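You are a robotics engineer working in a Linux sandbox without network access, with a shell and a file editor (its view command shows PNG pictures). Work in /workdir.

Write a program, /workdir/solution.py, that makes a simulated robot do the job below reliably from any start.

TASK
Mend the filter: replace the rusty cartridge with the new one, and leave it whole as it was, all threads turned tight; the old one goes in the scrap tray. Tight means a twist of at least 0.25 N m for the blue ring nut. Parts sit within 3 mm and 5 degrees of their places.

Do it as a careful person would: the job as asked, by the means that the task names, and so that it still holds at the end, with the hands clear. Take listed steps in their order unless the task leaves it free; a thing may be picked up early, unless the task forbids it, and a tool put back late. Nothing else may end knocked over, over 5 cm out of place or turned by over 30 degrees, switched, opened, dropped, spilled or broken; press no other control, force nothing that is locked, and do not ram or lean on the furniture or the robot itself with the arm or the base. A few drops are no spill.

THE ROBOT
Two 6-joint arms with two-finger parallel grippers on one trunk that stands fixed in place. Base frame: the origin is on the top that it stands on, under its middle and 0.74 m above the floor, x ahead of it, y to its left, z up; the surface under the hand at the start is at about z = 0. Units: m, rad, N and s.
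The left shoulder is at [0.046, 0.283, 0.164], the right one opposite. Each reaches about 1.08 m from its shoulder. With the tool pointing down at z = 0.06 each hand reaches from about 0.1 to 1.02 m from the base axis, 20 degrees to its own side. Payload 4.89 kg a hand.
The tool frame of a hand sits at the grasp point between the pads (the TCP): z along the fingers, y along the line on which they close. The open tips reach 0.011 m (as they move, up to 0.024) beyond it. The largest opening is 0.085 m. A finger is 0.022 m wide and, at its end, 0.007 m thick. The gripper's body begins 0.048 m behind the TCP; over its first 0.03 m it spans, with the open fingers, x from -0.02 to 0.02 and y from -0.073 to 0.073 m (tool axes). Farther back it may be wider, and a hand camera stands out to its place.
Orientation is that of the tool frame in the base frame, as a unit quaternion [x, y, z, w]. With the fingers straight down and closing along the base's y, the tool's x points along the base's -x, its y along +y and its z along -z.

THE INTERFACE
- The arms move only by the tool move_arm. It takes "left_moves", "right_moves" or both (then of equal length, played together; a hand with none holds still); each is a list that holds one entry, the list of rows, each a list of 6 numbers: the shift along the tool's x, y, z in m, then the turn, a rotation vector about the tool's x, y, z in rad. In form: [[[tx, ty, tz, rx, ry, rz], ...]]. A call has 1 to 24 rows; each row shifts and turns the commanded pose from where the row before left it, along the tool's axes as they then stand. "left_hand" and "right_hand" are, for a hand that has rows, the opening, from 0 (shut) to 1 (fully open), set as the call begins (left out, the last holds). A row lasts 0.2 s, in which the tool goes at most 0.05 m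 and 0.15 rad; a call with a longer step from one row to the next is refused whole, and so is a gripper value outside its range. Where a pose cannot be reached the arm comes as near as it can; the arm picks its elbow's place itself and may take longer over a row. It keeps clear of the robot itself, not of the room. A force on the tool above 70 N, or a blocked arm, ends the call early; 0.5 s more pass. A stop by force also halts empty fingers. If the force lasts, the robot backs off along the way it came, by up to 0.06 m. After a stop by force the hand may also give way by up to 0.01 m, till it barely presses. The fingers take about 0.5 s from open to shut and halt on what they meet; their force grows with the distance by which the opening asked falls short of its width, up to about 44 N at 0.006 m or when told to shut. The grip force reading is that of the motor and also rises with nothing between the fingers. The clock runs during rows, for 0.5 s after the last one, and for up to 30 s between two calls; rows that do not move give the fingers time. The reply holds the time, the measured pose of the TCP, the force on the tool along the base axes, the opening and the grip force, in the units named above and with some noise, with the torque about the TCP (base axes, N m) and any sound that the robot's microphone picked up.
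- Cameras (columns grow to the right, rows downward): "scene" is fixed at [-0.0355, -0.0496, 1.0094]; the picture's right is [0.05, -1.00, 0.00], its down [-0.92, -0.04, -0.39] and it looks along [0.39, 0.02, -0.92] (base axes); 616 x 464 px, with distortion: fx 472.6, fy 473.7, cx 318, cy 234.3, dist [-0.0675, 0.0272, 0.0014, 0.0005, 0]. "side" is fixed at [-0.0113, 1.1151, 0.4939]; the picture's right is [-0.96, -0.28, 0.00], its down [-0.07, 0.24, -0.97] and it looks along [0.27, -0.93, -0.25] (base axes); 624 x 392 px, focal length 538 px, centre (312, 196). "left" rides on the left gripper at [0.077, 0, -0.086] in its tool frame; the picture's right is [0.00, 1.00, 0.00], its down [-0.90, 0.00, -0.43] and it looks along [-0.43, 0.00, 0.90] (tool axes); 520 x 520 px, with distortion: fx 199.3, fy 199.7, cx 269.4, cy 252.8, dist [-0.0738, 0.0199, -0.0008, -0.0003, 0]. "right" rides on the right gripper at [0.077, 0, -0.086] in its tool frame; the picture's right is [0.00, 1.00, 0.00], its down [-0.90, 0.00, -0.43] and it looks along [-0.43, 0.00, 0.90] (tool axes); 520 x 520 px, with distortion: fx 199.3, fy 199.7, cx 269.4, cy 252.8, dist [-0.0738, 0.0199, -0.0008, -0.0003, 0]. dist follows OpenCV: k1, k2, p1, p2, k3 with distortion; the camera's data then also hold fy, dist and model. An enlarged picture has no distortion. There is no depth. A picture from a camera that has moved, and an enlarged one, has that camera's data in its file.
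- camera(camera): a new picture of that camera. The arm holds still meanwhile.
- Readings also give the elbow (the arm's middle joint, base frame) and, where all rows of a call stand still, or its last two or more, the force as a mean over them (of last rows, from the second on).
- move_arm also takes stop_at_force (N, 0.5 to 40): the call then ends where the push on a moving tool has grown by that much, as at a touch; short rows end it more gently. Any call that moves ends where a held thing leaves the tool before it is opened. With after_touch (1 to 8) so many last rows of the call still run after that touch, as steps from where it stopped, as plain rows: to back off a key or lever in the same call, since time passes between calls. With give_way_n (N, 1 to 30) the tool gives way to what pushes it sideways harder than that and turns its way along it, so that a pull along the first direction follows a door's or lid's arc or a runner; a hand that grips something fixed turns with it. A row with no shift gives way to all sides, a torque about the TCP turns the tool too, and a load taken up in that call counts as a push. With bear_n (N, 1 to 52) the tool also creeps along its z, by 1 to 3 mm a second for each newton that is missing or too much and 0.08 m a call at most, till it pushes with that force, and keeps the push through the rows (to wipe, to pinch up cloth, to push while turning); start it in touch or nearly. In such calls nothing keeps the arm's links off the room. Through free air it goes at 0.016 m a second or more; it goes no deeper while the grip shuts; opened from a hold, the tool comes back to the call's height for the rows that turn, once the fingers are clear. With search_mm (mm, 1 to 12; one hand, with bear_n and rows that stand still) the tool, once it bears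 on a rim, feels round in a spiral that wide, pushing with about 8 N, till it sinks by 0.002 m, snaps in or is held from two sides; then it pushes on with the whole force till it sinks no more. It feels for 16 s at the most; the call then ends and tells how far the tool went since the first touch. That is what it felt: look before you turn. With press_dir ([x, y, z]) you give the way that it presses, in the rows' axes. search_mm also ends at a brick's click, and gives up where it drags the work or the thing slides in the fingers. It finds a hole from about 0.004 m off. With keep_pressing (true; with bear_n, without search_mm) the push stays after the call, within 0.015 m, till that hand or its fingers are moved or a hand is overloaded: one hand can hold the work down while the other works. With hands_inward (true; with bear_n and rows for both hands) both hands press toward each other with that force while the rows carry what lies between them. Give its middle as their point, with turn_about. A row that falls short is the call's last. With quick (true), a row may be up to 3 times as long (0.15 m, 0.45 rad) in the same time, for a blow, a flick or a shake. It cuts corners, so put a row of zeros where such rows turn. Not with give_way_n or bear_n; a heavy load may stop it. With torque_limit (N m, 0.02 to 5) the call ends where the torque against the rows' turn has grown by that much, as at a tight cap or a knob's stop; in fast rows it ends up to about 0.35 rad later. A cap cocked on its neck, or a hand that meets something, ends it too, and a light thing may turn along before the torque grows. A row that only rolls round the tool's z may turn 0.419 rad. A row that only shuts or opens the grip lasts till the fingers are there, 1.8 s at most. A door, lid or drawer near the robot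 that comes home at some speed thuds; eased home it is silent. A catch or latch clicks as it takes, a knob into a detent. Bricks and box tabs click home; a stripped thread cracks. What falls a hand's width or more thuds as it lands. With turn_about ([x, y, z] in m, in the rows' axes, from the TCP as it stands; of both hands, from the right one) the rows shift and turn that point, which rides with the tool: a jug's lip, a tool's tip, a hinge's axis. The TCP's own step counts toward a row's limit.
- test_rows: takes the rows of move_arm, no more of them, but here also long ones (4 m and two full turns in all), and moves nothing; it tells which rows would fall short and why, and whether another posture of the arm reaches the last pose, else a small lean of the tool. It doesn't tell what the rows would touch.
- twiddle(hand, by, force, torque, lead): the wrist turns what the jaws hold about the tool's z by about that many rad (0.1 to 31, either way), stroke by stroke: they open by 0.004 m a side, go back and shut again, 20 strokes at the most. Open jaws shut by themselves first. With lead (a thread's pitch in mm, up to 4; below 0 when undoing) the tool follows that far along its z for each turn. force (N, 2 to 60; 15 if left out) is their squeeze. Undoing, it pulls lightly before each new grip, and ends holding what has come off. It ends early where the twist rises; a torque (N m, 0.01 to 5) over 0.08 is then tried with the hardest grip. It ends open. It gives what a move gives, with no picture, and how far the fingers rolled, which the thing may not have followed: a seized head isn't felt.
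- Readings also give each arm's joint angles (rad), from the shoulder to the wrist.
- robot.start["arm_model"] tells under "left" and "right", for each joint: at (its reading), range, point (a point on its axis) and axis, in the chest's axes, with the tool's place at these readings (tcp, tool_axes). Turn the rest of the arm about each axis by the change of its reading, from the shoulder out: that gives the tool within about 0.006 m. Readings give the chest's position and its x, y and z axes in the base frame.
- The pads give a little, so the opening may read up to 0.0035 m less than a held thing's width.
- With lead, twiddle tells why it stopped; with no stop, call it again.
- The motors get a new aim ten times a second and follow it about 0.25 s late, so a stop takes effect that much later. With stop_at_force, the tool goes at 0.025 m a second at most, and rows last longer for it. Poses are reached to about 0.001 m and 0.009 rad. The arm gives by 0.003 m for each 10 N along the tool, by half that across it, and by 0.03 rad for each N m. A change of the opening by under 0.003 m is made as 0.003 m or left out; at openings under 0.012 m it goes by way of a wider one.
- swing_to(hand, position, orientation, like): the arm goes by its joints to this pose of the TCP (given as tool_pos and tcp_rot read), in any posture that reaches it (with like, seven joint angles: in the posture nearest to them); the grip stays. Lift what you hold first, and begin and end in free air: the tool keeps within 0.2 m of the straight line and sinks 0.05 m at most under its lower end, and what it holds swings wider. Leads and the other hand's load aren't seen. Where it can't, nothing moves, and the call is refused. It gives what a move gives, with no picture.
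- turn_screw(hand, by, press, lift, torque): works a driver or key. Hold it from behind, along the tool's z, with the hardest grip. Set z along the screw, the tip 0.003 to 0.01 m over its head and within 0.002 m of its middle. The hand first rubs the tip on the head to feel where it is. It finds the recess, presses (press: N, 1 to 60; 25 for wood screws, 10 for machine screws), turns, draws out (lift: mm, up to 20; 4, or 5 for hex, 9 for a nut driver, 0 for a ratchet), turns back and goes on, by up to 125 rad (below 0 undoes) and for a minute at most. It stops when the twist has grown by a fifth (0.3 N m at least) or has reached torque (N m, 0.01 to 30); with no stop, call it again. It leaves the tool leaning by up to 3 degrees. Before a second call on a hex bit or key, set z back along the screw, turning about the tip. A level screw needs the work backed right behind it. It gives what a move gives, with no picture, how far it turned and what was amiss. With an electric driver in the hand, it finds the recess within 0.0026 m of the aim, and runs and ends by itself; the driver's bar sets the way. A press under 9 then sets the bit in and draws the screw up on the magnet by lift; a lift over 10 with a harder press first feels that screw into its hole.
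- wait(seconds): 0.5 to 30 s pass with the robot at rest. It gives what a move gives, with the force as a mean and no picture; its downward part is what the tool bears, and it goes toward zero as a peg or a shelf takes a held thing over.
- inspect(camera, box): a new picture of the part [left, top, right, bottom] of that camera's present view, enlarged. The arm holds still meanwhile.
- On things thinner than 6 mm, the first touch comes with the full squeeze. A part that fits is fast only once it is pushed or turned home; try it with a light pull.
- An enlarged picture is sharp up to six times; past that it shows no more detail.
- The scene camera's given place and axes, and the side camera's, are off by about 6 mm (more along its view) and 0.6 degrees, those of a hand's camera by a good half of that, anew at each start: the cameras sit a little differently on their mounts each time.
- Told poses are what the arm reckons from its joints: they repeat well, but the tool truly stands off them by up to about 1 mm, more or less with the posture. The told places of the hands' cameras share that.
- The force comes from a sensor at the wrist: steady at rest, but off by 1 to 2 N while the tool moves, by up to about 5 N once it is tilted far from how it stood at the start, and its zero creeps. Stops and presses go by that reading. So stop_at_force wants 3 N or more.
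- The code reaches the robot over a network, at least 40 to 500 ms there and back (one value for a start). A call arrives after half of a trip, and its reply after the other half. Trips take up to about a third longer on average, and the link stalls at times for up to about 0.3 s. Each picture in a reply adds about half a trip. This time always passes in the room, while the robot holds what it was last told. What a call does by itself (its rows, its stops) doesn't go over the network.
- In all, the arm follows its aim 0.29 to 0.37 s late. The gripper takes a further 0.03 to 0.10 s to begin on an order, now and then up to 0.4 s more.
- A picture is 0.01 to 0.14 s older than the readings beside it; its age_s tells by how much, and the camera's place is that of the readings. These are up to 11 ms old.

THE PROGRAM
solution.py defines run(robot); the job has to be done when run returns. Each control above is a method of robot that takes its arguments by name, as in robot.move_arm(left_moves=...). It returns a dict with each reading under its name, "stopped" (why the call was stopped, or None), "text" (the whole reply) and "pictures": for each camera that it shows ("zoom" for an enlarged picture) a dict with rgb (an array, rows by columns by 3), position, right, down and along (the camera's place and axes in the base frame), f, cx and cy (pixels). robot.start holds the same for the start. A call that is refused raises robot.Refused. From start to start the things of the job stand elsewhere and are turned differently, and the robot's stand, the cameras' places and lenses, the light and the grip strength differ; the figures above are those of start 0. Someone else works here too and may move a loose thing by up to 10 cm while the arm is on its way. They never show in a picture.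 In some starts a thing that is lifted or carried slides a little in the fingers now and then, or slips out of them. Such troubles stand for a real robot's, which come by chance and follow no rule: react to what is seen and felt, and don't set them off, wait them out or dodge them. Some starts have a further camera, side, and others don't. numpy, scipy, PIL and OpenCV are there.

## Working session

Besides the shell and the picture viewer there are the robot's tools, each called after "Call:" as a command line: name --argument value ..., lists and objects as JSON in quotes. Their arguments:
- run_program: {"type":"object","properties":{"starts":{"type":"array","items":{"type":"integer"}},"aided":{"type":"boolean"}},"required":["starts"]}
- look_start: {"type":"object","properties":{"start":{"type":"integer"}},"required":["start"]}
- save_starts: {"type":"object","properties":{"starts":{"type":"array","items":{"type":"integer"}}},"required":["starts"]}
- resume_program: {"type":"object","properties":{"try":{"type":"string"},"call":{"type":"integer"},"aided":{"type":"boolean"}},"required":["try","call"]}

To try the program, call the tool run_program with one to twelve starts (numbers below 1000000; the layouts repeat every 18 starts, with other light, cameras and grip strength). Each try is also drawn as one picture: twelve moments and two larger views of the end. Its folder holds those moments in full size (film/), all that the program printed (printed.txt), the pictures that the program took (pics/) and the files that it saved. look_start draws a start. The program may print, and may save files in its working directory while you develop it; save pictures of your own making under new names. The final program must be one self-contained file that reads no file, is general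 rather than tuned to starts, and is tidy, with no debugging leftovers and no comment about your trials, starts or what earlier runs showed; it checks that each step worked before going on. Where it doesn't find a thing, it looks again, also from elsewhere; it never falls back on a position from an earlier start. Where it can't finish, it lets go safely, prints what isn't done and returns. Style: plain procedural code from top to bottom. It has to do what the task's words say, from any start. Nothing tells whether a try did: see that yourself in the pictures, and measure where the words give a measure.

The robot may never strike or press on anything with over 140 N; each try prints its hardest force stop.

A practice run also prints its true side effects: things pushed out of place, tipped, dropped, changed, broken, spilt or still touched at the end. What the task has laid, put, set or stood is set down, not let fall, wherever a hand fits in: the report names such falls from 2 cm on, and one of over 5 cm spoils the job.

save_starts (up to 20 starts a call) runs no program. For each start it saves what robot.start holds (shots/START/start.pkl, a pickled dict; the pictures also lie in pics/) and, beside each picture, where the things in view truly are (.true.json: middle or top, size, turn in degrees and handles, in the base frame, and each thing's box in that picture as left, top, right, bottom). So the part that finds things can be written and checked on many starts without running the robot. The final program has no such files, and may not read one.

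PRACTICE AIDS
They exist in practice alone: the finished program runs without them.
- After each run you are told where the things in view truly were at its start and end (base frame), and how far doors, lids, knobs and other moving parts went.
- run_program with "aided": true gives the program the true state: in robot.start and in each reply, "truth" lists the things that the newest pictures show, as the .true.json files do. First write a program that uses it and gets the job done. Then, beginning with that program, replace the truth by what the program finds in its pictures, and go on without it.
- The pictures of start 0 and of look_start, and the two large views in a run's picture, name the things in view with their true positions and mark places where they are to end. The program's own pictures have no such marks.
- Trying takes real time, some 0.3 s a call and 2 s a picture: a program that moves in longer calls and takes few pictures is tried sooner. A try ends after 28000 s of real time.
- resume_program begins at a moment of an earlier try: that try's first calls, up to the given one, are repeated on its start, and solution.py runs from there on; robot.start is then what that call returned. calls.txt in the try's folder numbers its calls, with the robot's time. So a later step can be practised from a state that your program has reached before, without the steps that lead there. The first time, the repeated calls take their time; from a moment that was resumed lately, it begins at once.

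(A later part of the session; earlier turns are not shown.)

```bash
mkdir -p /workdir/dev; cd /workdir; cat > dev/lib.py <<'EOF'
import numpy as np, cv2, pickle
from scipy.spatial.transform import Rotation as Rot

DOWN = Rot.from_quat([0, 1, 0, 0])
S = {}

def note(r, show=True):
    for k, v in r.items():
        if k not in ('pictures',):
            S[k] = v
    return r

def pose(h):
    return np.array(S[h + '_tool_pos']), Rot.from_quat(S[h + '_tcp_rot'])

def rows_to(p0, R0, p1, R1, step=0.045, turn=0.14):
    rv = (R0.inv() * R1).as_rotvec()
    n = int(max(1, np.ceil(np.linalg.norm(p1 - p0) / step), np.ceil(np.linalg.norm(rv) / turn)))
    rows = []
    for i in range(n):
        Ri = R0 * Rot.from_rotvec(rv * i / n)
        rows.append([float(x) for x in np.r_[Ri.inv().apply((p1 - p0) / n), rv / n]])
    return rows

def rowsmove(robot, h, rows, grip=None, **kw):
    r = None
    for i in range(0, len(rows), 24):
        a = {h + '_moves': [rows[i:i + 24]]}
        if grip is not None:
            a[h + '_hand'] = float(grip)
        r = note(robot.move_arm(**a, **kw))
        if r['stopped']:
            print('STOPPED', r['stopped'])
            break
    return r

def go(robot, h, p, R=None, grip=None, step=0.045, turn=0.14, **kw):
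    p0, R0 = pose(h)
    R = R0 if R is None else R
    r = rowsmove(robot, h, rows_to(p0, R0, np.array(p, float), R, step, turn), grip, **kw)
    rep(h, 'go')
    return r

def rep(h, tag=''):
    p, R = pose(h)
    print(tag, 't', S['time'], h, np.round(p, 4), 'rv', np.round((R * DOWN.inv()).as_rotvec(), 3), 'F', S[h + '_force'], 'T', S[h + '_wrist_torque'], 'w', S[h + '_gripper_width'], 'gf', S[h + '_grasp_force'], 'q', S[h + '_joint angles'])

def ori(yaw=0.0, tilt=0.0):
    return Rot.from_euler('z', yaw) * Rot.from_euler('y', -tilt) * DOWN

def project(pic, P):
    d = np.atleast_2d(P) - pic['position']
    z = d @ pic['along']
    x, y = d @ pic['right'] / z, d @ pic['down'] / z
    if 'dist' in pic:
        k1, k2, p1, p2, k3 = pic['dist']
        r2 = x * x + y * y
        s = 1 + k1 * r2 + k2 * r2 ** 2 + k3 * r2 ** 3
        x, y = x * s + 2 * p1 * x * y + p2 * (r2 + 2 * x * x), y * s + p1 * (r2 + 2 * y * y) + 2 * p2 * x * y
    return np.c_[pic['cx'] + pic['f'] * x, pic['cy'] + pic.get('fy', pic['f']) * y]

def zoom(robot, cam, P, half):
    pic = robot.camera(camera=cam)['pictures'][cam]
    u, v = project(pic, P)[0]
    r = robot.inspect(camera=cam, box=[int(u - half), int(v - half), int(u + half), int(v + half)])
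    return r
EOF
cat > dev/e1.py <<'EOF'
def run(robot):
    note(robot.start)
    r = robot.inspect(camera='scene', box=[180, 55, 400, 200])
    print(r['text']); print({k: v for k, v in r['pictures']['zoom'].items() if k != 'rgb'}, r['pictures']['zoom']['rgb'].shape)
    zoom(robot, 'side', [0.25, 0.005, 0.08], 45)
    r = go(robot, 'right', [0.30, -0.1, 0.30], ori())
    print(r['text'], list(r['pictures']))
    go(robot, 'right', [0.25, 0.005, 0.22], ori())
    r = zoom(robot, 'right', [0.25, 0.005, 0.08], 60)
    print(r['text']); print({k: v for k, v in r['pictures']['zoom'].items() if k != 'rgb'}, r['pictures']['zoom']['rgb'].shape)
    go(robot, 'right', [0.25, -0.1, 0.22], ori(np.pi/2))
    go(robot, 'right', [0.25, -0.08, 0.12], ori(np.pi/2, 0.5))
    r = zoom(robot, 'right', [0.25, 0.005, 0.08], 80)
    go(robot, 'right', [0.25, -0.1, 0.25], ori(0))
    go(robot, 'right', [0.42, 0.03, 0.25], ori(0, 0.3))
    r = zoom(robot, 'right', [0.58, 0.03, 0.13], 140)
EOF
cat dev/lib.py dev/e1.py > solution.py
```

```text
(no output)
```

Call:
run_program --starts '[0]' --aided true

```text
start 0: the program ran to its end; ended at 15 s after 15 calls; force stops 0; side effects: none; picture: runs/002_start0/film.png
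truly, at the start (base frame, m): new cartridge middle [0.236, 0.162, 0.045], turned 150.0 degrees; red end plug middle [0.25, 0.005, 0.124], turned -90.0 degrees; clear filter dome middle [0.25, 0.005, 0.1], turned -90.0 degrees; blue ring nut middle [0.25, 0.005, 0.058], turned -90.0 degrees; rusty cartridge middle [0.25, 0.005, 0.086], turned -90.0 degrees; scrap tray top [0.255, -0.22, 0.016], turned -90.0 degrees; water filter leaflet middle [0.579, 0.039, 0.133], turned -90.0 degrees; scrap tray middle [0.255, -0.22, 0.027], turned -90.0 degrees
truly, at the end (base frame, m): new cartridge middle [0.236, 0.162, 0.045], turned 150.0 degrees; red end plug middle [0.25, 0.005, 0.124], turned -90.0 degrees; clear filter dome middle [0.25, 0.005, 0.1], turned -90.0 degrees; blue ring nut middle [0.25, 0.005, 0.058], turned -90.0 degrees; rusty cartridge middle [0.25, 0.005, 0.086], turned -90.0 degrees; scrap tray top [0.255, -0.22, 0.016], turned -90.0 degrees; water filter leaflet middle [0.579, 0.039, 0.133], turned -90.0 degrees; water filter work board middle [0.3, 0.005, 0.011], turned -90.0 degrees; brass filter head middle [0.25, 0.005, 0.042], turned -90.0 degrees; scrap tray middle [0.255, -0.22, 0.027], turned -90.0 degrees
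2.76 times; it has an f, cx and cy of its own
{'position': array([-0.0355, -0.0496,  1.0094]), 'right': array([ 0.047 , -0.9989,  0.    ]), 'down': array([-0.9217, -0.0434, -0.3856]), 'along': array([ 0.3852,  0.0181, -0.9227]), 'f': 1303.9, 'cx': 387.1, 'cy': 529.2, 'age_s': 0.086} (462, 616, 3)
go t 2.7 right [ 0.299  -0.0999  0.3005] rv [-0.004 -0.004 -0.002] F [0.2, -0.3, -0.4] T [0.05, 0.04, 0.0] w 0.0853 gf 0.0 q [0.59, -0.272, 0.0, 1.922, 1.649, 1.574, 0.592]
time: 2.7
left_tool_pos: [0.5508, 0.234, 0.3633]
left_tcp_rot: [0.0, 1.0, 0.0, 0.0]
left_force: [0.1, -0.2, -0.3]
left_wrist_torque: [0.03, 0.01, 0.0]
left_gripper_width: 0.0853
left_grasp_force: 0.0
left_joint angles: [0.103, 0.037, 0.0, 1.492, 1.529, 1.571, 0.103]
left_elbow: [0.0751, 0.411, 0.589]
right_tool_pos: [0.299, -0.0999, 0.3005]
right_tcp_rot: [0.001, 1.0, -0.002, 0.002]
right_force: [0.2, -0.3, -0.4]
right_wrist_torque: [0.05, 0.04, 0.0]
right_gripper_width: 0.0853
right_grasp_force: 0.0
right_joint angles: [0.59, -0.272, 0.0, 1.922, 1.649, 1.574, 0.592]
right_elbow: [-0.0391, -0.4781, 0.573]
right joints allow a turn about the tool's z of: [2.443, -3.491]
chest position: [0.0, 0.0, 0.1641]
chest axes: [[1.0, 0.0, 0.0], [0.0, 1.0, 0.0], [0.0, 0.0, 1.0]] []
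go t 4.3 right [0.2499 0.0049 0.2201] rv [-0.004  0.    -0.002] F [-0.2, -0.1, -0.2] T [0.01, -0.02, 0.0] w 0.0853 gf 0.1 q [0.86, -0.058, 0.0, 1.957, 1.894, 1.573, 0.86]
4.26 times; it has an f, cx and cy of its own
{'position': array([0.1726, 0.0052, 0.306 ]), 'right': array([ 3.2e-03,  1.0e+00, -4.0e-04]), 'down': array([ 0.9027, -0.0027,  0.4302]), 'along': array([ 0.4302, -0.0017, -0.9027]), 'f': 848.2, 'cx': 261.6, 'cy': 363.5, 'age_s': 0.027} (520, 520, 3)
go t 7.9 right [ 0.2508 -0.0999  0.2195] rv [ 0.013 -0.002  1.576] F [-0.3, 0.5, 0.2] T [-0.09, -0.02, -0.01] w 0.0853 gf 0.0 q [0.656, -0.312, 0.0, 2.161, 1.848, 1.559, -0.922]
go t 9.5 right [ 0.2507 -0.0801  0.12  ] rv [ 0.388 -0.392  1.537] F [0.0, -0.6, -0.1] T [0.06, 0.08, 0.04] w 0.0853 gf 0.0 q [0.394, -0.319, 0.0, 2.601, 2.489, 1.115, -1.129]
go t 13.2 right [ 0.2492 -0.1006  0.2498] rv [ 0.002  0.    -0.004] F [0.0, 0.2, -0.5] T [-0.04, 0.02, 0.0] w 0.0853 gf 0.0 q [0.665, -0.333, 0.0, 2.094, 1.761, 1.569, 0.67]
go t 14.9 right [0.4207 0.0307 0.2496] rv [-0.004 -0.297  0.002] F [-0.1, -0.4, -0.2] T [0.01, -0.03, 0.06] w 0.0853 gf 0.1 q [0.747, 0.12, 0.0, 1.78, 2.117, 1.773, 0.723]
```

```bash
cd /workdir; ls -R runs/002_start0; cat runs/002_start0/calls.txt; cat runs/002_start0/printed.txt | head -20
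```

```text
runs/002_start0:
calls.txt
film
film.png
pics
printed.txt
solution.py

runs/002_start0/film:
00_0s.png
01_0s.png
02_8s.png
03_8s.png
04_8s.png
05_8s.png
06_13s.png
07_13s.png
08_13s.png
09_13s.png
10_15s.png
11_15s.png

runs/002_start0/pics:
000_left.json
000_left.png
000_right.json
000_right.png
000_scene.json
000_scene.png
000_side.json
000_side.png
001_zoom.json
001_zoom.png
002_side.json
002_side.png
003_zoom.json
003_zoom.png
006_right.json
006_right.png
007_zoom.json
007_zoom.png
011_right.json
011_right.png
012_zoom.json
012_zoom.png
016_right.json
016_right.png
017_zoom.json
017_zoom.png
1 0.1 s inspect
2 0.4 s camera
3 0.7 s inspect
4 2.7 s move_arm
5 4.3 s move_arm
6 4.5 s camera
7 4.7 s inspect
8 7.9 s move_arm
9 9.5 s move_arm
10 9.7 s camera
11 9.9 s inspect
12 13.2 s move_arm
13 14.9 s move_arm
14 15.1 s camera
15 15.3 s inspect
2.76 times; it has an f, cx and cy of its own
{'position': array([-0.0355, -0.0496,  1.0094]), 'right': array([ 0.047 , -0.9989,  0.    ]), 'down': array([-0.9217, -0.0434, -0.3856]), 'along': array([ 0.3852,  0.0181, -0.9227]), 'f': 1303.9, 'cx': 387.1, 'cy': 529.2, 'age_s': 0.086} (462, 616, 3)
go t 2.7 right [ 0.299  -0.0999  0.3005] rv [-0.004 -0.004 -0.002] F [0.2, -0.3, -0.4] T [0.05, 0.04, 0.0] w 0.0853 gf 0.0 q [0.59, -0.272, 0.0, 1.922, 1.649, 1.574, 0.592]
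time: 2.7
left_tool_pos: [0.5508, 0.234, 0.3633]
left_tcp_rot: [0.0, 1.0, 0.0, 0.0]
left_force: [0.1, -0.2, -0.3]
left_wrist_torque: [0.03, 0.01, 0.0]
left_gripper_width: 0.0853
left_grasp_force: 0.0
left_joint angles: [0.103, 0.037, 0.0, 1.492, 1.529, 1.571, 0.103]
left_elbow: [0.0751, 0.411, 0.589]
right_tool_pos: [0.299, -0.0999, 0.3005]
right_tcp_rot: [0.001, 1.0, -0.002, 0.002]
right_force: [0.2, -0.3, -0.4]
right_wrist_torque: [0.05, 0.04, 0.0]
right_gripper_width: 0.0853
right_grasp_force: 0.0
right_joint angles: [0.59, -0.272, 0.0, 1.922, 1.649, 1.574, 0.592]
right_elbow: [-0.0391, -0.4781, 0.573]
```

View /workdir/runs/002_start0/film.png

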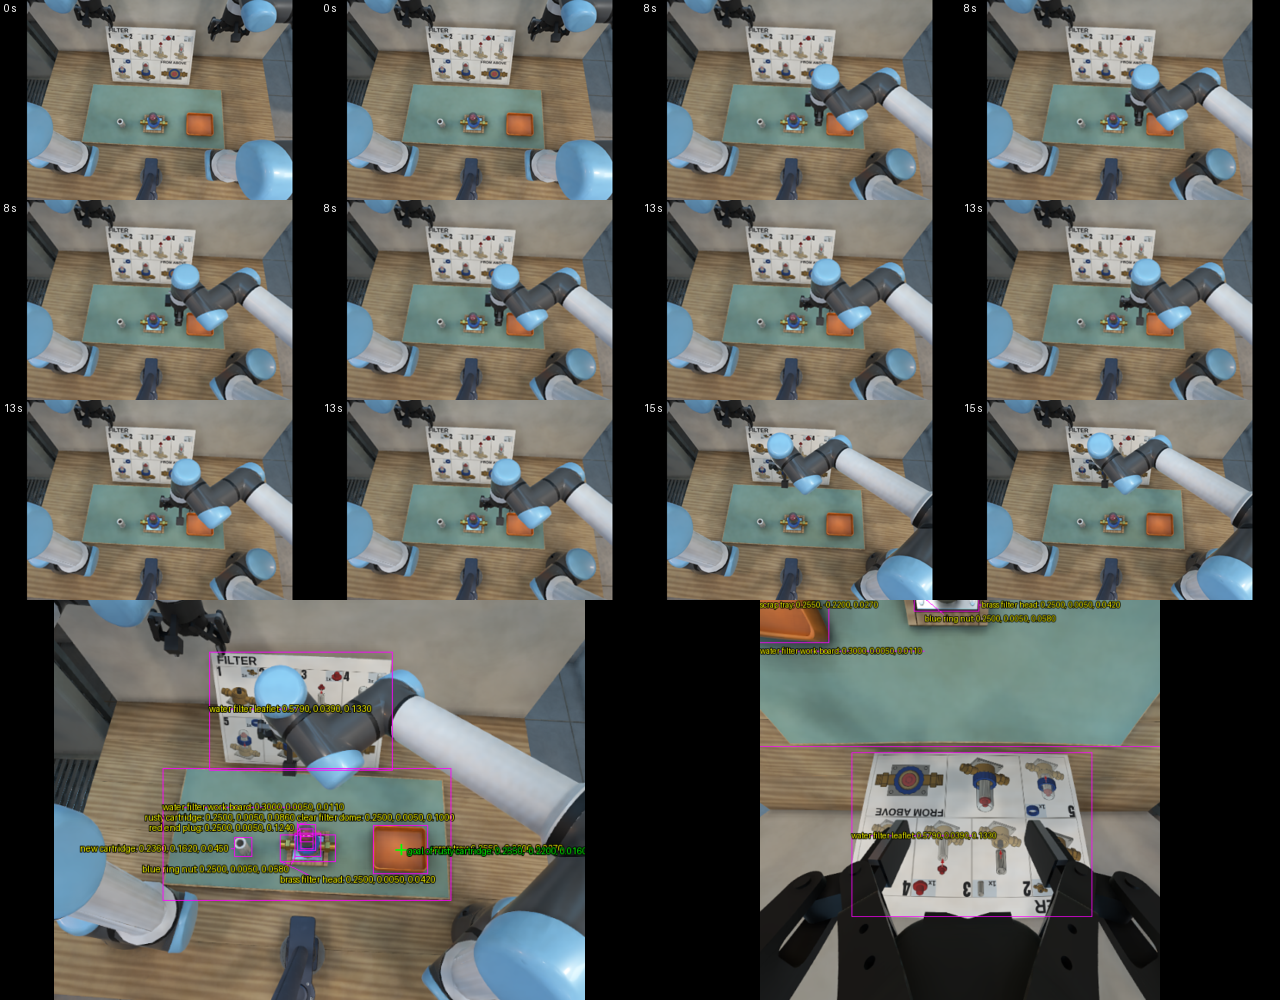

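```bash
cd /workdir; cat > dev/mont.py <<'EOF'
import sys,cv2,numpy as np
out=sys.argv[1]; cols=int(sys.argv[2]); size=int(sys.argv[3]); fs=sys.argv[4:]
ims=[]
for f in fs:
    i=cv2.imread(f); s=size/max(i.shape[:2]); i=cv2.resize(i,None,fx=s,fy=s,interpolation=cv2.INTER_AREA if s<1 else cv2.INTER_CUBIC)
    c=np.zeros((size,size,3),np.uint8); c[:i.shape[0],:i.shape[1]]=i[:size,:size]
    cv2.putText(c,'/'.join(f.split('/')[-3:]).replace('/pics','')[-34:],(3,12),0,0.42,(0,255,255),1); ims.append(c)
while len(ims)%cols: ims.append(np.zeros_like(ims[0]))
cv2.imwrite(out,np.vstack([np.hstack(ims[i:i+cols]) for i in range(0,len(ims),cols)]))
EOF
P=runs/002_start0/pics; python3 dev/mont.py m1.png 3 600 $P/001_zoom.png $P/003_zoom.png $P/006_right.png $P/007_zoom.png $P/012_zoom.png $P/017_zoom.png
```

```text
(no output)
```

View /workdir/m1.png

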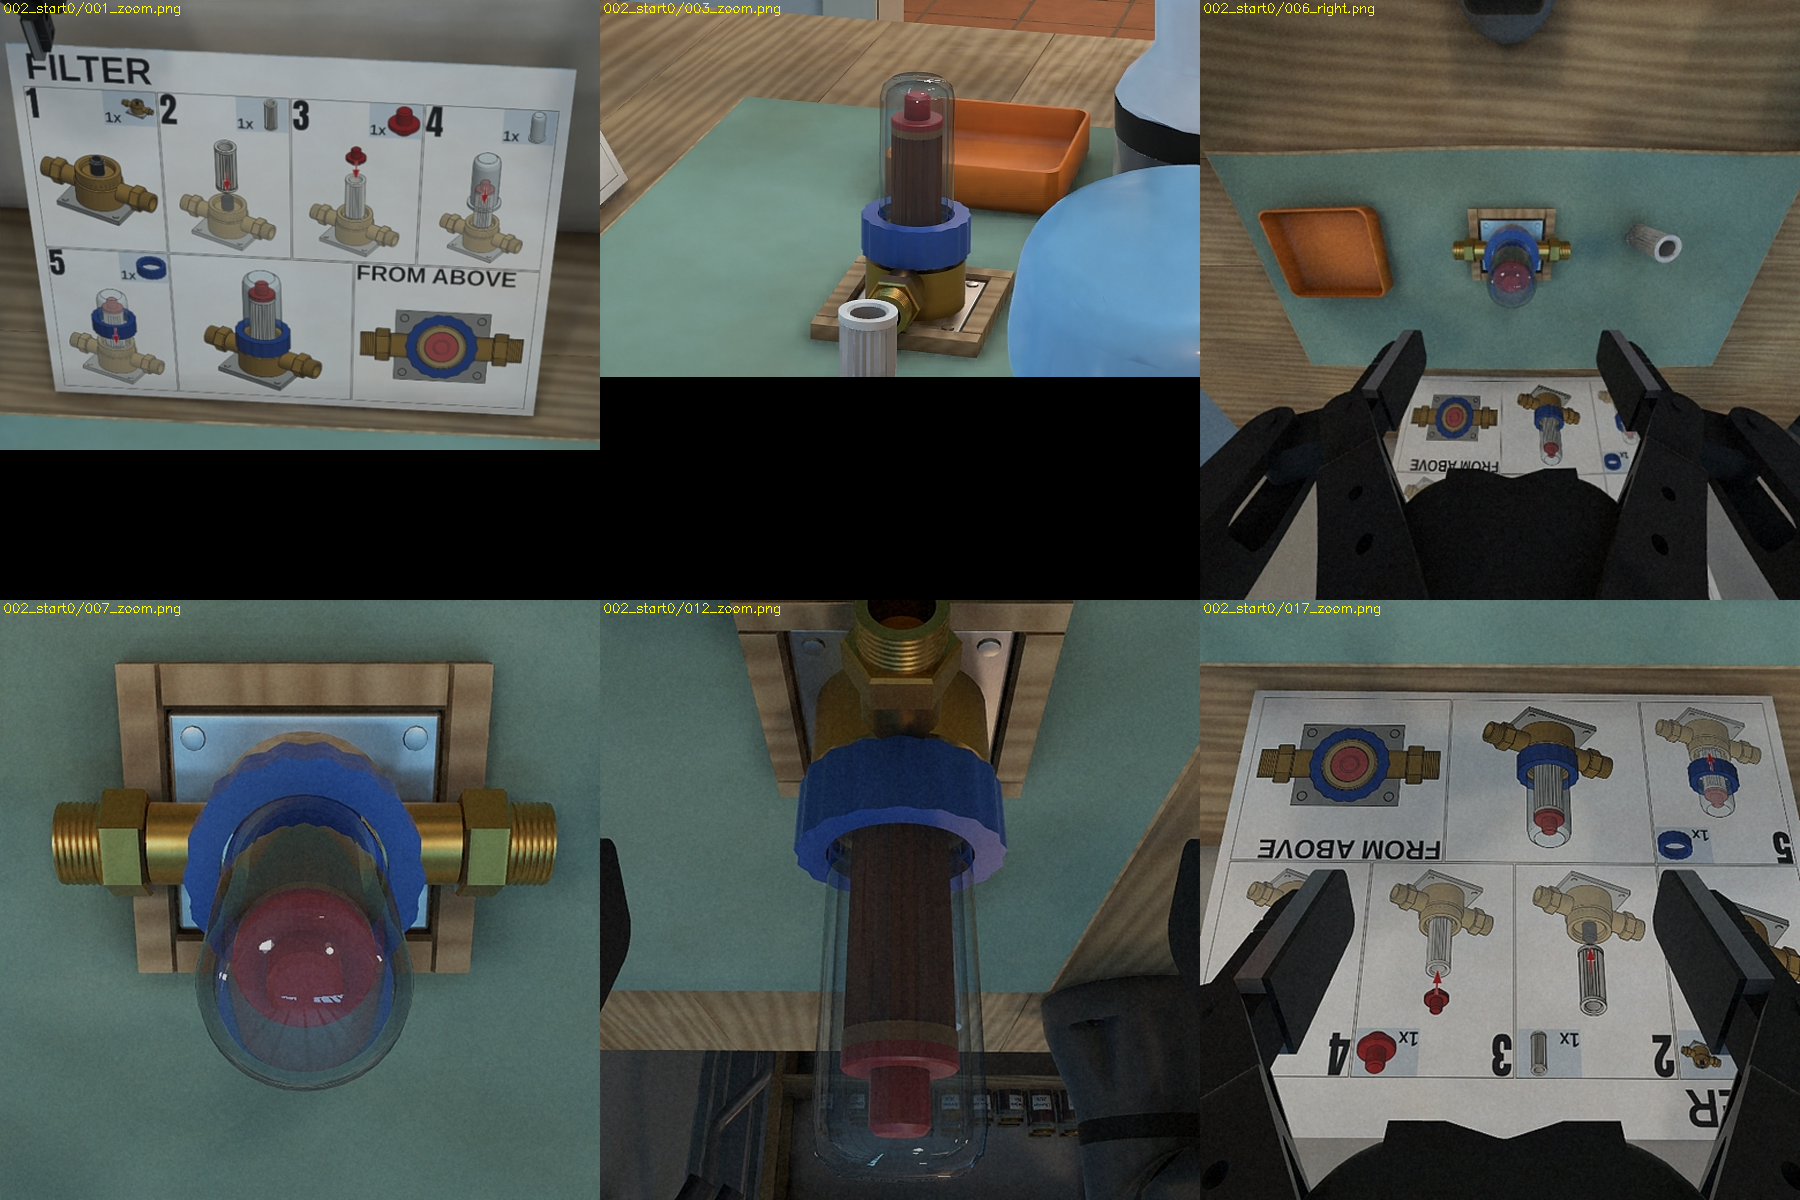

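```bash
cd /workdir; cat > dev/e2.py <<'EOF'
def run(robot):
    note(robot.start)
    go(robot, 'right', [0.25, 0.005, 0.20], ori())
    for g in (1.0, 0.85, 0.75):
        go(robot, 'right', [0.25, 0.005, 0.11], ori(), grip=g)
        go(robot, 'right', [0.25, 0.005, 0.11], ori(), grip=g)
        r = go(robot, 'right', [0.25, 0.005, 0.065], ori(), step=0.002, stop_at_force=4)
        print(r['text'][-600:])
        note(robot.wait(seconds=0.5)); rep('right')
        zoom(robot, 'side', [0.25, 0.005, 0.11], 45)
    robot.camera(camera='right')
    go(robot, 'right', [0.25, 0.005, 0.2], ori(), grip=1)
EOF
cat dev/lib.py dev/e2.py > solution.py
```

```text
(no output)
```

Call:
run_program --starts '[0]' --aided true

```text
start 0: the program ran to its end; ended at 23 s after 21 calls; force stops 0; side effects: none; picture: runs/003_start0/film.png
truly, at the start (base frame, m): new cartridge middle [0.236, 0.162, 0.045], turned 150.0 degrees; red end plug middle [0.25, 0.005, 0.124], turned -90.0 degrees; clear filter dome middle [0.25, 0.005, 0.1], turned -90.0 degrees; blue ring nut middle [0.25, 0.005, 0.058], turned -90.0 degrees; rusty cartridge middle [0.25, 0.005, 0.086], turned -90.0 degrees; scrap tray top [0.255, -0.22, 0.016], turned -90.0 degrees; water filter leaflet middle [0.579, 0.039, 0.133], turned -90.0 degrees; scrap tray middle [0.255, -0.22, 0.027], turned -90.0 degrees
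truly, at the end (base frame, m): new cartridge middle [0.236, 0.162, 0.045], turned 150.0 degrees; red end plug middle [0.25, 0.005, 0.124], turned -90.0 degrees; clear filter dome middle [0.25, 0.005, 0.1], turned -90.0 degrees; blue ring nut middle [0.25, 0.005, 0.058], turned -90.0 degrees; rusty cartridge middle [0.25, 0.005, 0.086], turned -90.0 degrees; scrap tray top [0.255, -0.22, 0.016], turned -90.0 degrees; brass filter head middle [0.25, 0.005, 0.042], turned -90.0 degrees; water filter work board middle [0.3, 0.005, 0.011], turned -90.0 degrees; scrap tray middle [0.255, -0.22, 0.027], turned -90.0 degrees; water filter leaflet middle [0.579, 0.039, 0.133], turned -90.0 degrees
8] F [0.2, 0.0, 1.3] T [-0.01, 0.04, 0.02] w 0.0725 gf 0.0 q [0.859, 0.101, 0.0, 2.155, 2.257, 1.571, 0.85]
52, 0.0966]
right_tcp_rot: [-0.004, 1.0, 0.0, 0.0]
right_force: [0.2, 0.0, 1.3]
right_wrist_torque: [-0.01, 0.04, 0.02]
right_gripper_width: 0.0725
right_grasp_force: 0.0
right_joint angles: [0.859, 0.101, 0.0, 2.155, 2.257, 1.571, 0.85]
right_elbow: [0.0829, -0.3831, 0.587]
right joints allow a turn about the tool's z of: [2.094, -3.84]
chest position: [0.0, 0.0, 0.1641]
chest axes: [[1.0, 0.0, 0.0], [0.0, 1.0, 0.0], [0.0, 0.0, 1.0]]
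stopped in row 9 (right hand): the force on the tool changed by as much as was asked; the commanded pose now lies on the row's line, as far along as the tool got
 t 14.8 right [0.2499 0.0053 0.0966] rv [0.    0.    0.008] F [-0.1, 0.0, 0.6] T [-0.01, 0.0, 0.0] w 0.0725 gf 0.1 q [0.859, 0.099, 0.0, 2.157, 2.257, 1.571, 0.85]
go t 16.3 right [0.25   0.0048 0.1104] rv [ 0.002  0.    -0.002] F [0.4, -0.5, -0.5] T [0.05, 0.06, -0.01] w 0.0645 gf 0.2 q [0.857, 0.075, 0.0, 2.14, 2.218, 1.571, 0.859]
go t 17.2 right [0.25   0.0055 0.1094] rv [ 0.     0.    -0.002] F [0.3, 0.1, -0.1] T [-0.03, 0.03, 0.0] w 0.0645 gf 0.0 q [0.859, 0.079, 0.0, 2.14, 2.218, 1.571, 0.86]
STOPPED stopped in row 9 (right hand): the force on the tool changed by as much as was asked; the commanded pose now lies on the row's line, as far along as the tool got
go t 19.6 right [0.2499 0.0053 0.0966] rv [ 0.     0.    -0.002] F [-0.4, 0.1, 0.8] T [-0.04, -0.04, 0.02] w 0.0645 gf 0.1 q [0.859, 0.099, 0.0, 2.157, 2.257, 1.571, 0.86]
3, 0.0966]
right_tcp_rot: [0.001, 1.0, 0.0, 0.0]
right_force: [-0.4, 0.1, 0.8]
right_wrist_torque: [-0.04, -0.04, 0.02]
right_gripper_width: 0.0645
right_grasp_force: 0.1
right_joint angles: [0.859, 0.099, 0.0, 2.157, 2.257, 1.571, 0.86]
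right_elbow: [0.082, -0.3833, 0.5869]
right joints allow a turn about the tool's z of: [2.094, -3.84]
chest position: [0.0, 0.0, 0.1641]
chest axes: [[1.0, 0.0, 0.0], [0.0, 1.0, 0.0], [0.0, 0.0, 1.0]]
stopped in row 9 (right hand): the force on the tool changed by as much as was asked; the commanded pose now lies on the row's line, as far along as the tool got
 t 20.8 right [0.25   0.0053 0.0966] rv [ 0.002  0.    -0.002] F [-0.2, 0.2, 0.4] T [-0.05, -0.01, 0.02] w 0.0645 gf 0.1 q [0.859, 0.099, 0.0, 2.157, 2.257, 1.571, 0.86]
go t 22.9 right [0.2498 0.0049 0.1999] rv [-0.004 -0.004 -0.002] F [0.0, 0.3, -0.4] T [-0.06, 0.01, -0.01] w 0.0853 gf 0.0 q [0.862, -0.04, 0.0, 1.995, 1.953, 1.576, 0.862]
```

```bash
cd /workdir; grep -E "^(go| t)" runs/003_start0/printed.txt | cut -c1-150; P=runs/003_start0/pics; ls $P/*.png; python3 dev/mont.py m1.png 2 600 $(ls $P/*zoom.png) $(ls $P/*right.png | tail -1)
```

```text
go t 2.9 right [0.2494 0.0047 0.2003] rv [-0.002  0.    -0.002] F [0.3, -0.2, -0.3] T [0.01, 0.05, 0.0] w 0.0853 gf 0.1 q [0.859, -0.044, 0.0, 1.995, 
go t 4.3 right [0.2505 0.0054 0.1101] rv [ 0.     0.002 -0.002] F [-0.1, -0.1, 0.2] T [-0.01, 0.0, 0.03] w 0.0853 gf 0.2 q [0.859, 0.079, 0.0, 2.136, 
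go t 5.2 right [0.2504 0.0053 0.1103] rv [0.    0.    0.008] F [-0.1, -0.2, 0.4] T [0.02, 0.0, 0.03] w 0.0853 gf 0.0 q [0.859, 0.077, 0.0, 2.138, 2.21
go t 7.7 right [0.25   0.0053 0.0965] rv [0.    0.    0.008] F [0.0, -0.6, 0.9] T [0.07, 0.02, 0.01] w 0.0853 gf 0.0 q [0.859, 0.101, 0.0, 2.155, 2.25
 t 8.8 right [0.25   0.0053 0.0965] rv [ 0.     0.    -0.002] F [0.2, -0.5, 0.2] T [0.08, 0.03, 0.01] w 0.0853 gf 0.1 q [0.859, 0.099, 0.0, 2.155, 2.2
go t 10.3 right [0.2501 0.0046 0.1102] rv [ 0.002  0.    -0.002] F [0.0, -0.1, 0.0] T [0.0, 0.01, 0.0] w 0.0725 gf 0.2 q [0.857, 0.075, 0.0, 2.14, 2.2
go t 11.2 right [0.2501 0.0055 0.1103] rv [0.    0.    0.008] F [-0.1, -0.2, -0.1] T [0.02, 0.02, 0.0] w 0.0725 gf 0.1 q [0.859, 0.077, 0.0, 2.138, 2.
go t 13.6 right [0.2499 0.0052 0.0966] rv [0.    0.    0.008] F [0.2, 0.0, 1.3] T [-0.01, 0.04, 0.02] w 0.0725 gf 0.0 q [0.859, 0.101, 0.0, 2.155, 2.2
 t 14.8 right [0.2499 0.0053 0.0966] rv [0.    0.    0.008] F [-0.1, 0.0, 0.6] T [-0.01, 0.0, 0.0] w 0.0725 gf 0.1 q [0.859, 0.099, 0.0, 2.157, 2.257,
go t 16.3 right [0.25   0.0048 0.1104] rv [ 0.002  0.    -0.002] F [0.4, -0.5, -0.5] T [0.05, 0.06, -0.01] w 0.0645 gf 0.2 q [0.857, 0.075, 0.0, 2.14,
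go t 17.2 right [0.25   0.0055 0.1094] rv [ 0.     0.    -0.002] F [0.3, 0.1, -0.1] T [-0.03, 0.03, 0.0] w 0.0645 gf 0.0 q [0.859, 0.079, 0.0, 2.14, 2
go t 19.6 right [0.2499 0.0053 0.0966] rv [ 0.     0.    -0.002] F [-0.4, 0.1, 0.8] T [-0.04, -0.04, 0.02] w 0.0645 gf 0.1 q [0.859, 0.099, 0.0, 2.157
 t 20.8 right [0.25   0.0053 0.0966] rv [ 0.002  0.    -0.002] F [-0.2, 0.2, 0.4] T [-0.05, -0.01, 0.02] w 0.0645 gf 0.1 q [0.859, 0.099, 0.0, 2.157, 
go t 22.9 right [0.2498 0.0049 0.1999] rv [-0.004 -0.004 -0.002] F [0.0, 0.3, -0.4] T [-0.06, 0.01, -0.01] w 0.0853 gf 0.0 q [0.862, -0.04, 0.0, 1.995
runs/003_start0/pics/000_left.png
runs/003_start0/pics/000_right.png
runs/003_start0/pics/000_scene.png
runs/003_start0/pics/000_side.png
runs/003_start0/pics/007_side.png
runs/003_start0/pics/008_zoom.png
runs/003_start0/pics/014_side.png
runs/003_start0/pics/015_zoom.png
runs/003_start0/pics/021_side.png
runs/003_start0/pics/022_zoom.png
runs/003_start0/pics/023_right.png
```

View /workdir/m1.png

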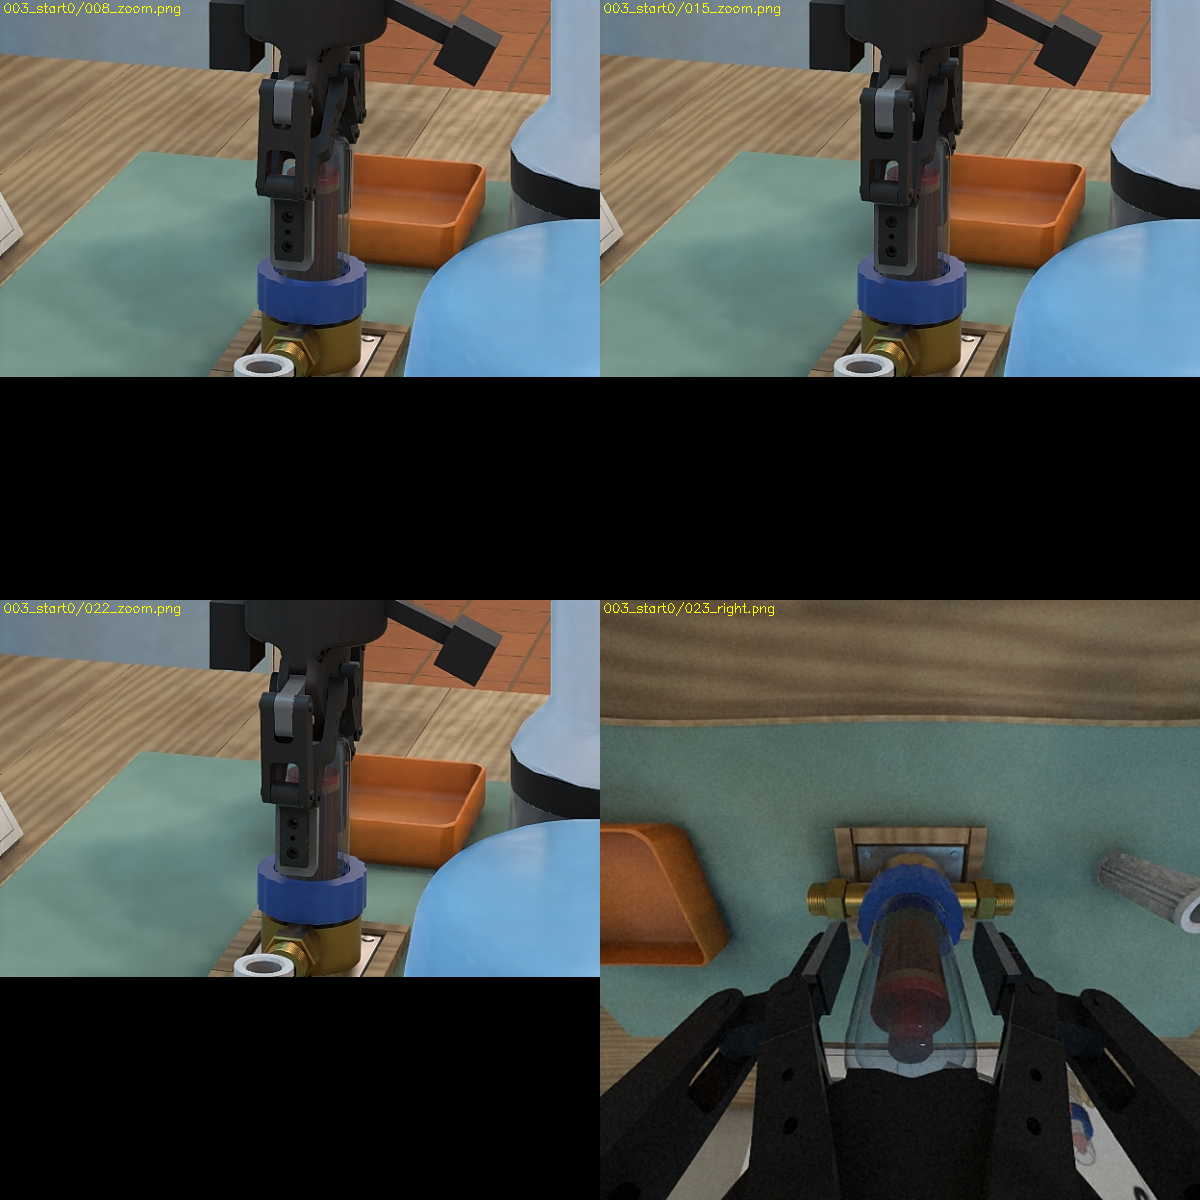

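```bash
cd /workdir; cat > dev/kin.py <<'EOF'
import numpy as np, pickle
from scipy.spatial.transform import Rotation as Rot
from scipy.optimize import least_squares
st=pickle.load(open('/workdir/shots/0/start.pkl','rb'))
M=st['arm_model']; CH=np.array(st['chest position'])
DOWN = Rot.from_quat([0, 1, 0, 0])
def ori(yaw=0.0, tilt=0.0):
    return Rot.from_euler('z', yaw) * Rot.from_euler('y', -tilt) * DOWN
def fk(h,q):
    m=M[h]; R=np.eye(3); t=np.zeros(3); pts=[]
    for i in range(7):
        p=np.array(m['point'][i]); pts.append(R@p+t+CH)
        Ri=Rot.from_rotvec(np.array(m['axis'][i])*(q[i]-m['at'][i])).as_matrix()
        t=t+R@(p-Ri@p); R=R@Ri
    return R@np.array(m['tcp'])+t+CH, R@np.array(m['tool_axes']).T, np.array(pts)
def ik(h,p,R,q0):
    idx=[0,1,3,4,5,6]
    def f(x):
        q=np.zeros(7); q[idx]=x; P,Rm,_=fk(h,q)
        return np.r_[P-p,0.3*Rot.from_matrix(Rm@R.as_matrix().T).as_rotvec()]
    s=least_squares(f,np.array(q0)[idx],method='lm'); q=np.zeros(7); q[idx]=s.x
    return q,np.abs(s.fun).max()
def path(h,q,poses,n=12):
    for p,R in poses:
        P,Rm,_=fk(h,q); R0=Rot.from_matrix(Rm); rv=(R0.inv()*R).as_rotvec()
        for k in range(1,n+1): q,e=ik(h,P+(p-P)*k/n,R0*Rot.from_rotvec(rv*k/n),q)
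    return q,e
if __name__=='__main__':
    np.set_printoptions(precision=2,suppress=True,linewidth=200)
    for h,F in (('right',(0.25,-0.045)),('right',(0.3,0.055))):
      for tilt,y0 in ((-45,0),(45,60)):
        print(h,F,tilt)
        p=np.array([*F,0.07])
        q0,e=path(h,np.array(M[h]['at']),[(p,ori()),(p,ori(np.radians(y0),np.radians(tilt)))])
        out={}
        for sg in (1,-1):
            q=q0.copy()
            for y in range(y0,y0+sg*181,sg*10):
                q,e=ik(h,p,ori(np.radians(y),np.radians(tilt)),q)
                rg=np.array(M[h]['range']); ok=((q>=rg[:,0]-1e-3)&(q<=rg[:,1]+1e-3)).all()
                if not ok or e>1e-3: out[y]=('X',q,None); break
                if y%30==0: out[y]=('',q,fk(h,q)[2])
        for y in sorted(out): 
            o=out[y]; print('  ',y,o[0],o[1][[0,1,3,4,5,6]], '' if o[2] is None else (o[2][4],o[2][5]))
EOF
python3 dev/kin.py
```

```text
right (0.25, -0.045) -45
   -140 X [0.84 0.36 2.74 3.88 1.67 3.24] 
   -120  [0.57 0.33 2.82 3.87 1.24 2.79] (array([ 0.17, -0.34,  0.17]), array([ 0.1 , -0.23,  0.17]))
   -90  [0.32 0.09 2.77 3.16 0.83 2.01] (array([ 0.2 , -0.37,  0.21]), array([ 0.16, -0.25,  0.21]))
   -60  [0.3  0.04 2.52 2.34 0.81 1.26] (array([ 0.28, -0.34,  0.26]), array([ 0.24, -0.22,  0.26]))
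   -30  [0.4  0.18 2.23 1.86 0.97 0.75] (array([ 0.37, -0.28,  0.29]), array([ 0.32, -0.16,  0.29]))
   0  [0.54 0.32 1.98 1.59 1.2  0.4 ] (array([ 0.42, -0.19,  0.31]), array([ 0.36, -0.08,  0.31]))
   30  [0.7  0.42 1.81 1.45 1.45 0.13] (array([ 0.43, -0.1 ,  0.31]), array([ 0.34, -0.01,  0.31]))
   60  [ 0.86  0.46  1.75  1.43  1.7  -0.13] (array([ 0.38, -0.03,  0.31]), array([0.29, 0.05, 0.31]))
   90  [ 1.    0.44  1.81  1.54  1.96 -0.42] (array([ 0.32, -0.01,  0.31]), array([0.21, 0.06, 0.31]))
   120  [ 1.12  0.35  1.99  1.83  2.2  -0.81] (array([ 0.24, -0.03,  0.29]), array([0.13, 0.02, 0.29]))
   150  [ 1.19  0.27  2.24  2.38  2.35 -1.38] (array([ 0.18, -0.1 ,  0.25]), array([ 0.06, -0.05,  0.25]))
   180  [ 1.16  0.29  2.5   3.17  2.27 -2.13] (array([ 0.16, -0.18,  0.2 ]), array([ 0.04, -0.13,  0.2 ]))
right (0.25, -0.045) 45
   -120  [0.86 0.46 1.75 1.43 1.7  3.01] (array([ 0.38, -0.03,  0.31]), array([0.29, 0.05, 0.31]))
   -90  [1.   0.44 1.81 1.54 1.96 2.72] (array([ 0.32, -0.01,  0.31]), array([0.21, 0.06, 0.31]))
   -60  [1.12 0.35 1.99 1.83 2.2  2.34] (array([ 0.24, -0.03,  0.29]), array([0.13, 0.02, 0.29]))
   -30  [1.19 0.27 2.25 2.38 2.35 1.77] (array([ 0.18, -0.1 ,  0.25]), array([ 0.06, -0.05,  0.25]))
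   0  [1.16 0.29 2.5  3.17 2.27 1.01] (array([ 0.16, -0.18,  0.2 ]), array([ 0.04, -0.13,  0.2 ]))
   30  [0.95 0.35 2.69 3.78 1.87 0.31] (array([ 0.16, -0.26,  0.17]), array([ 0.06, -0.19,  0.17]))
   60  [ 0.57  0.33  2.82  3.87  1.24 -0.35] (array([ 0.17, -0.34,  0.17]), array([ 0.1 , -0.23,  0.17]))
   90  [ 0.32  0.09  2.77  3.16  0.83 -1.13] (array([ 0.2 , -0.37,  0.21]), array([ 0.16, -0.25,  0.21]))
   120  [ 0.3   0.04  2.52  2.34  0.81 -1.88] (array([ 0.28, -0.34,  0.26]), array([ 0.24, -0.22,  0.26]))
   150  [ 0.4   0.18  2.23  1.86  0.97 -2.39] (array([ 0.37, -0.28,  0.29]), array([ 0.32, -0.16,  0.29]))
   180  [ 0.54  0.32  1.98  1.59  1.2  -2.74] (array([ 0.42, -0.19,  0.31]), array([ 0.36, -0.08,  0.31]))
   210  [ 0.7   0.42  1.81  1.45  1.45 -3.02] (array([ 0.43, -0.1 ,  0.31]), array([ 0.34, -0.01,  0.31]))
   220 X [ 0.75  0.44  1.77  1.43  1.53 -3.1 ] 
right (0.3, 0.055) -45
   -130 X [0.84 0.43 2.47 3.68 1.55 3.12] 
   -120  [0.75 0.42 2.49 3.67 1.36 2.93] (array([ 0.25, -0.24,  0.17]), array([ 0.16, -0.14,  0.17]))
   -90  [0.55 0.34 2.46 3.28 0.92 2.28] (array([ 0.29, -0.27,  0.19]), array([ 0.22, -0.16,  0.19]))
   -60  [0.49 0.3  2.26 2.52 0.79 1.53] (array([ 0.36, -0.25,  0.24]), array([ 0.3 , -0.14,  0.24]))
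   -30  [0.54 0.39 1.95 1.89 0.9  0.91] (array([ 0.44, -0.19,  0.28]), array([ 0.37, -0.08,  0.28]))
   0  [0.64 0.53 1.65 1.51 1.13 0.49] (array([ 0.48, -0.09,  0.3 ]), array([0.41, 0.01, 0.3 ]))
   30  [0.77 0.65 1.44 1.31 1.4  0.17] (array([ 0.48, -0.  ,  0.31]), array([0.4 , 0.09, 0.31]))
   60  [ 0.9   0.69  1.36  1.27  1.68 -0.11] (array([0.44, 0.07, 0.31]), array([0.34, 0.15, 0.31]))
   90  [ 1.02  0.66  1.43  1.38  1.95 -0.41] (array([0.37, 0.09, 0.31]), array([0.26, 0.16, 0.31]))
   120  [ 1.12  0.56  1.65  1.7   2.2  -0.81] (array([0.29, 0.07, 0.29]), array([0.18, 0.12, 0.29]))
   150  [ 1.17  0.46  1.94  2.29  2.35 -1.4 ] (array([ 0.23, -0.  ,  0.25]), array([0.11, 0.05, 0.25]))
   180  [ 1.14  0.44  2.2   3.04  2.27 -2.14] (array([ 0.21, -0.08,  0.2 ]), array([ 0.09, -0.03,  0.2 ]))
right (0.3, 0.055) 45
   -120  [0.9  0.69 1.36 1.27 1.68 3.04] (array([0.44, 0.07, 0.31]), array([0.34, 0.15, 0.31]))
   -90  [1.02 0.66 1.43 1.38 1.95 2.73] (array([0.37, 0.09, 0.31]), array([0.26, 0.16, 0.31]))
   -60  [1.12 0.56 1.65 1.7  2.2  2.33] (array([0.29, 0.07, 0.29]), array([0.18, 0.12, 0.29]))
   -30  [1.17 0.46 1.94 2.29 2.35 1.74] (array([ 0.23, -0.  ,  0.25]), array([0.11, 0.05, 0.25]))
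   0  [1.14 0.44 2.2  3.04 2.27 1.  ] (array([ 0.21, -0.08,  0.2 ]), array([ 0.09, -0.03,  0.2 ]))
   30  [1.   0.44 2.39 3.56 1.9  0.35] (array([ 0.22, -0.16,  0.17]), array([ 0.11, -0.09,  0.17]))
   60  [ 0.75  0.42  2.49  3.67  1.36 -0.21] (array([ 0.25, -0.24,  0.17]), array([ 0.16, -0.14,  0.17]))
   90  [ 0.55  0.34  2.46  3.28  0.92 -0.86] (array([ 0.29, -0.27,  0.19]), array([ 0.22, -0.16,  0.19]))
   120  [ 0.49  0.3   2.26  2.52  0.79 -1.61] (array([ 0.36, -0.25,  0.24]), array([ 0.3 , -0.14,  0.24]))
   150  [ 0.54  0.39  1.95  1.89  0.9  -2.24] (array([ 0.44, -0.19,  0.28]), array([ 0.37, -0.08,  0.28]))
   180  [ 0.64  0.53  1.65  1.51  1.13 -2.65] (array([ 0.48, -0.09,  0.3 ]), array([0.41, 0.01, 0.3 ]))
   210  [ 0.77  0.65  1.44  1.31  1.4  -2.97] (array([ 0.48, -0.  ,  0.31]), array([0.4 , 0.09, 0.31]))
   220 X [ 0.81  0.67  1.4   1.28  1.49 -3.06] 
```

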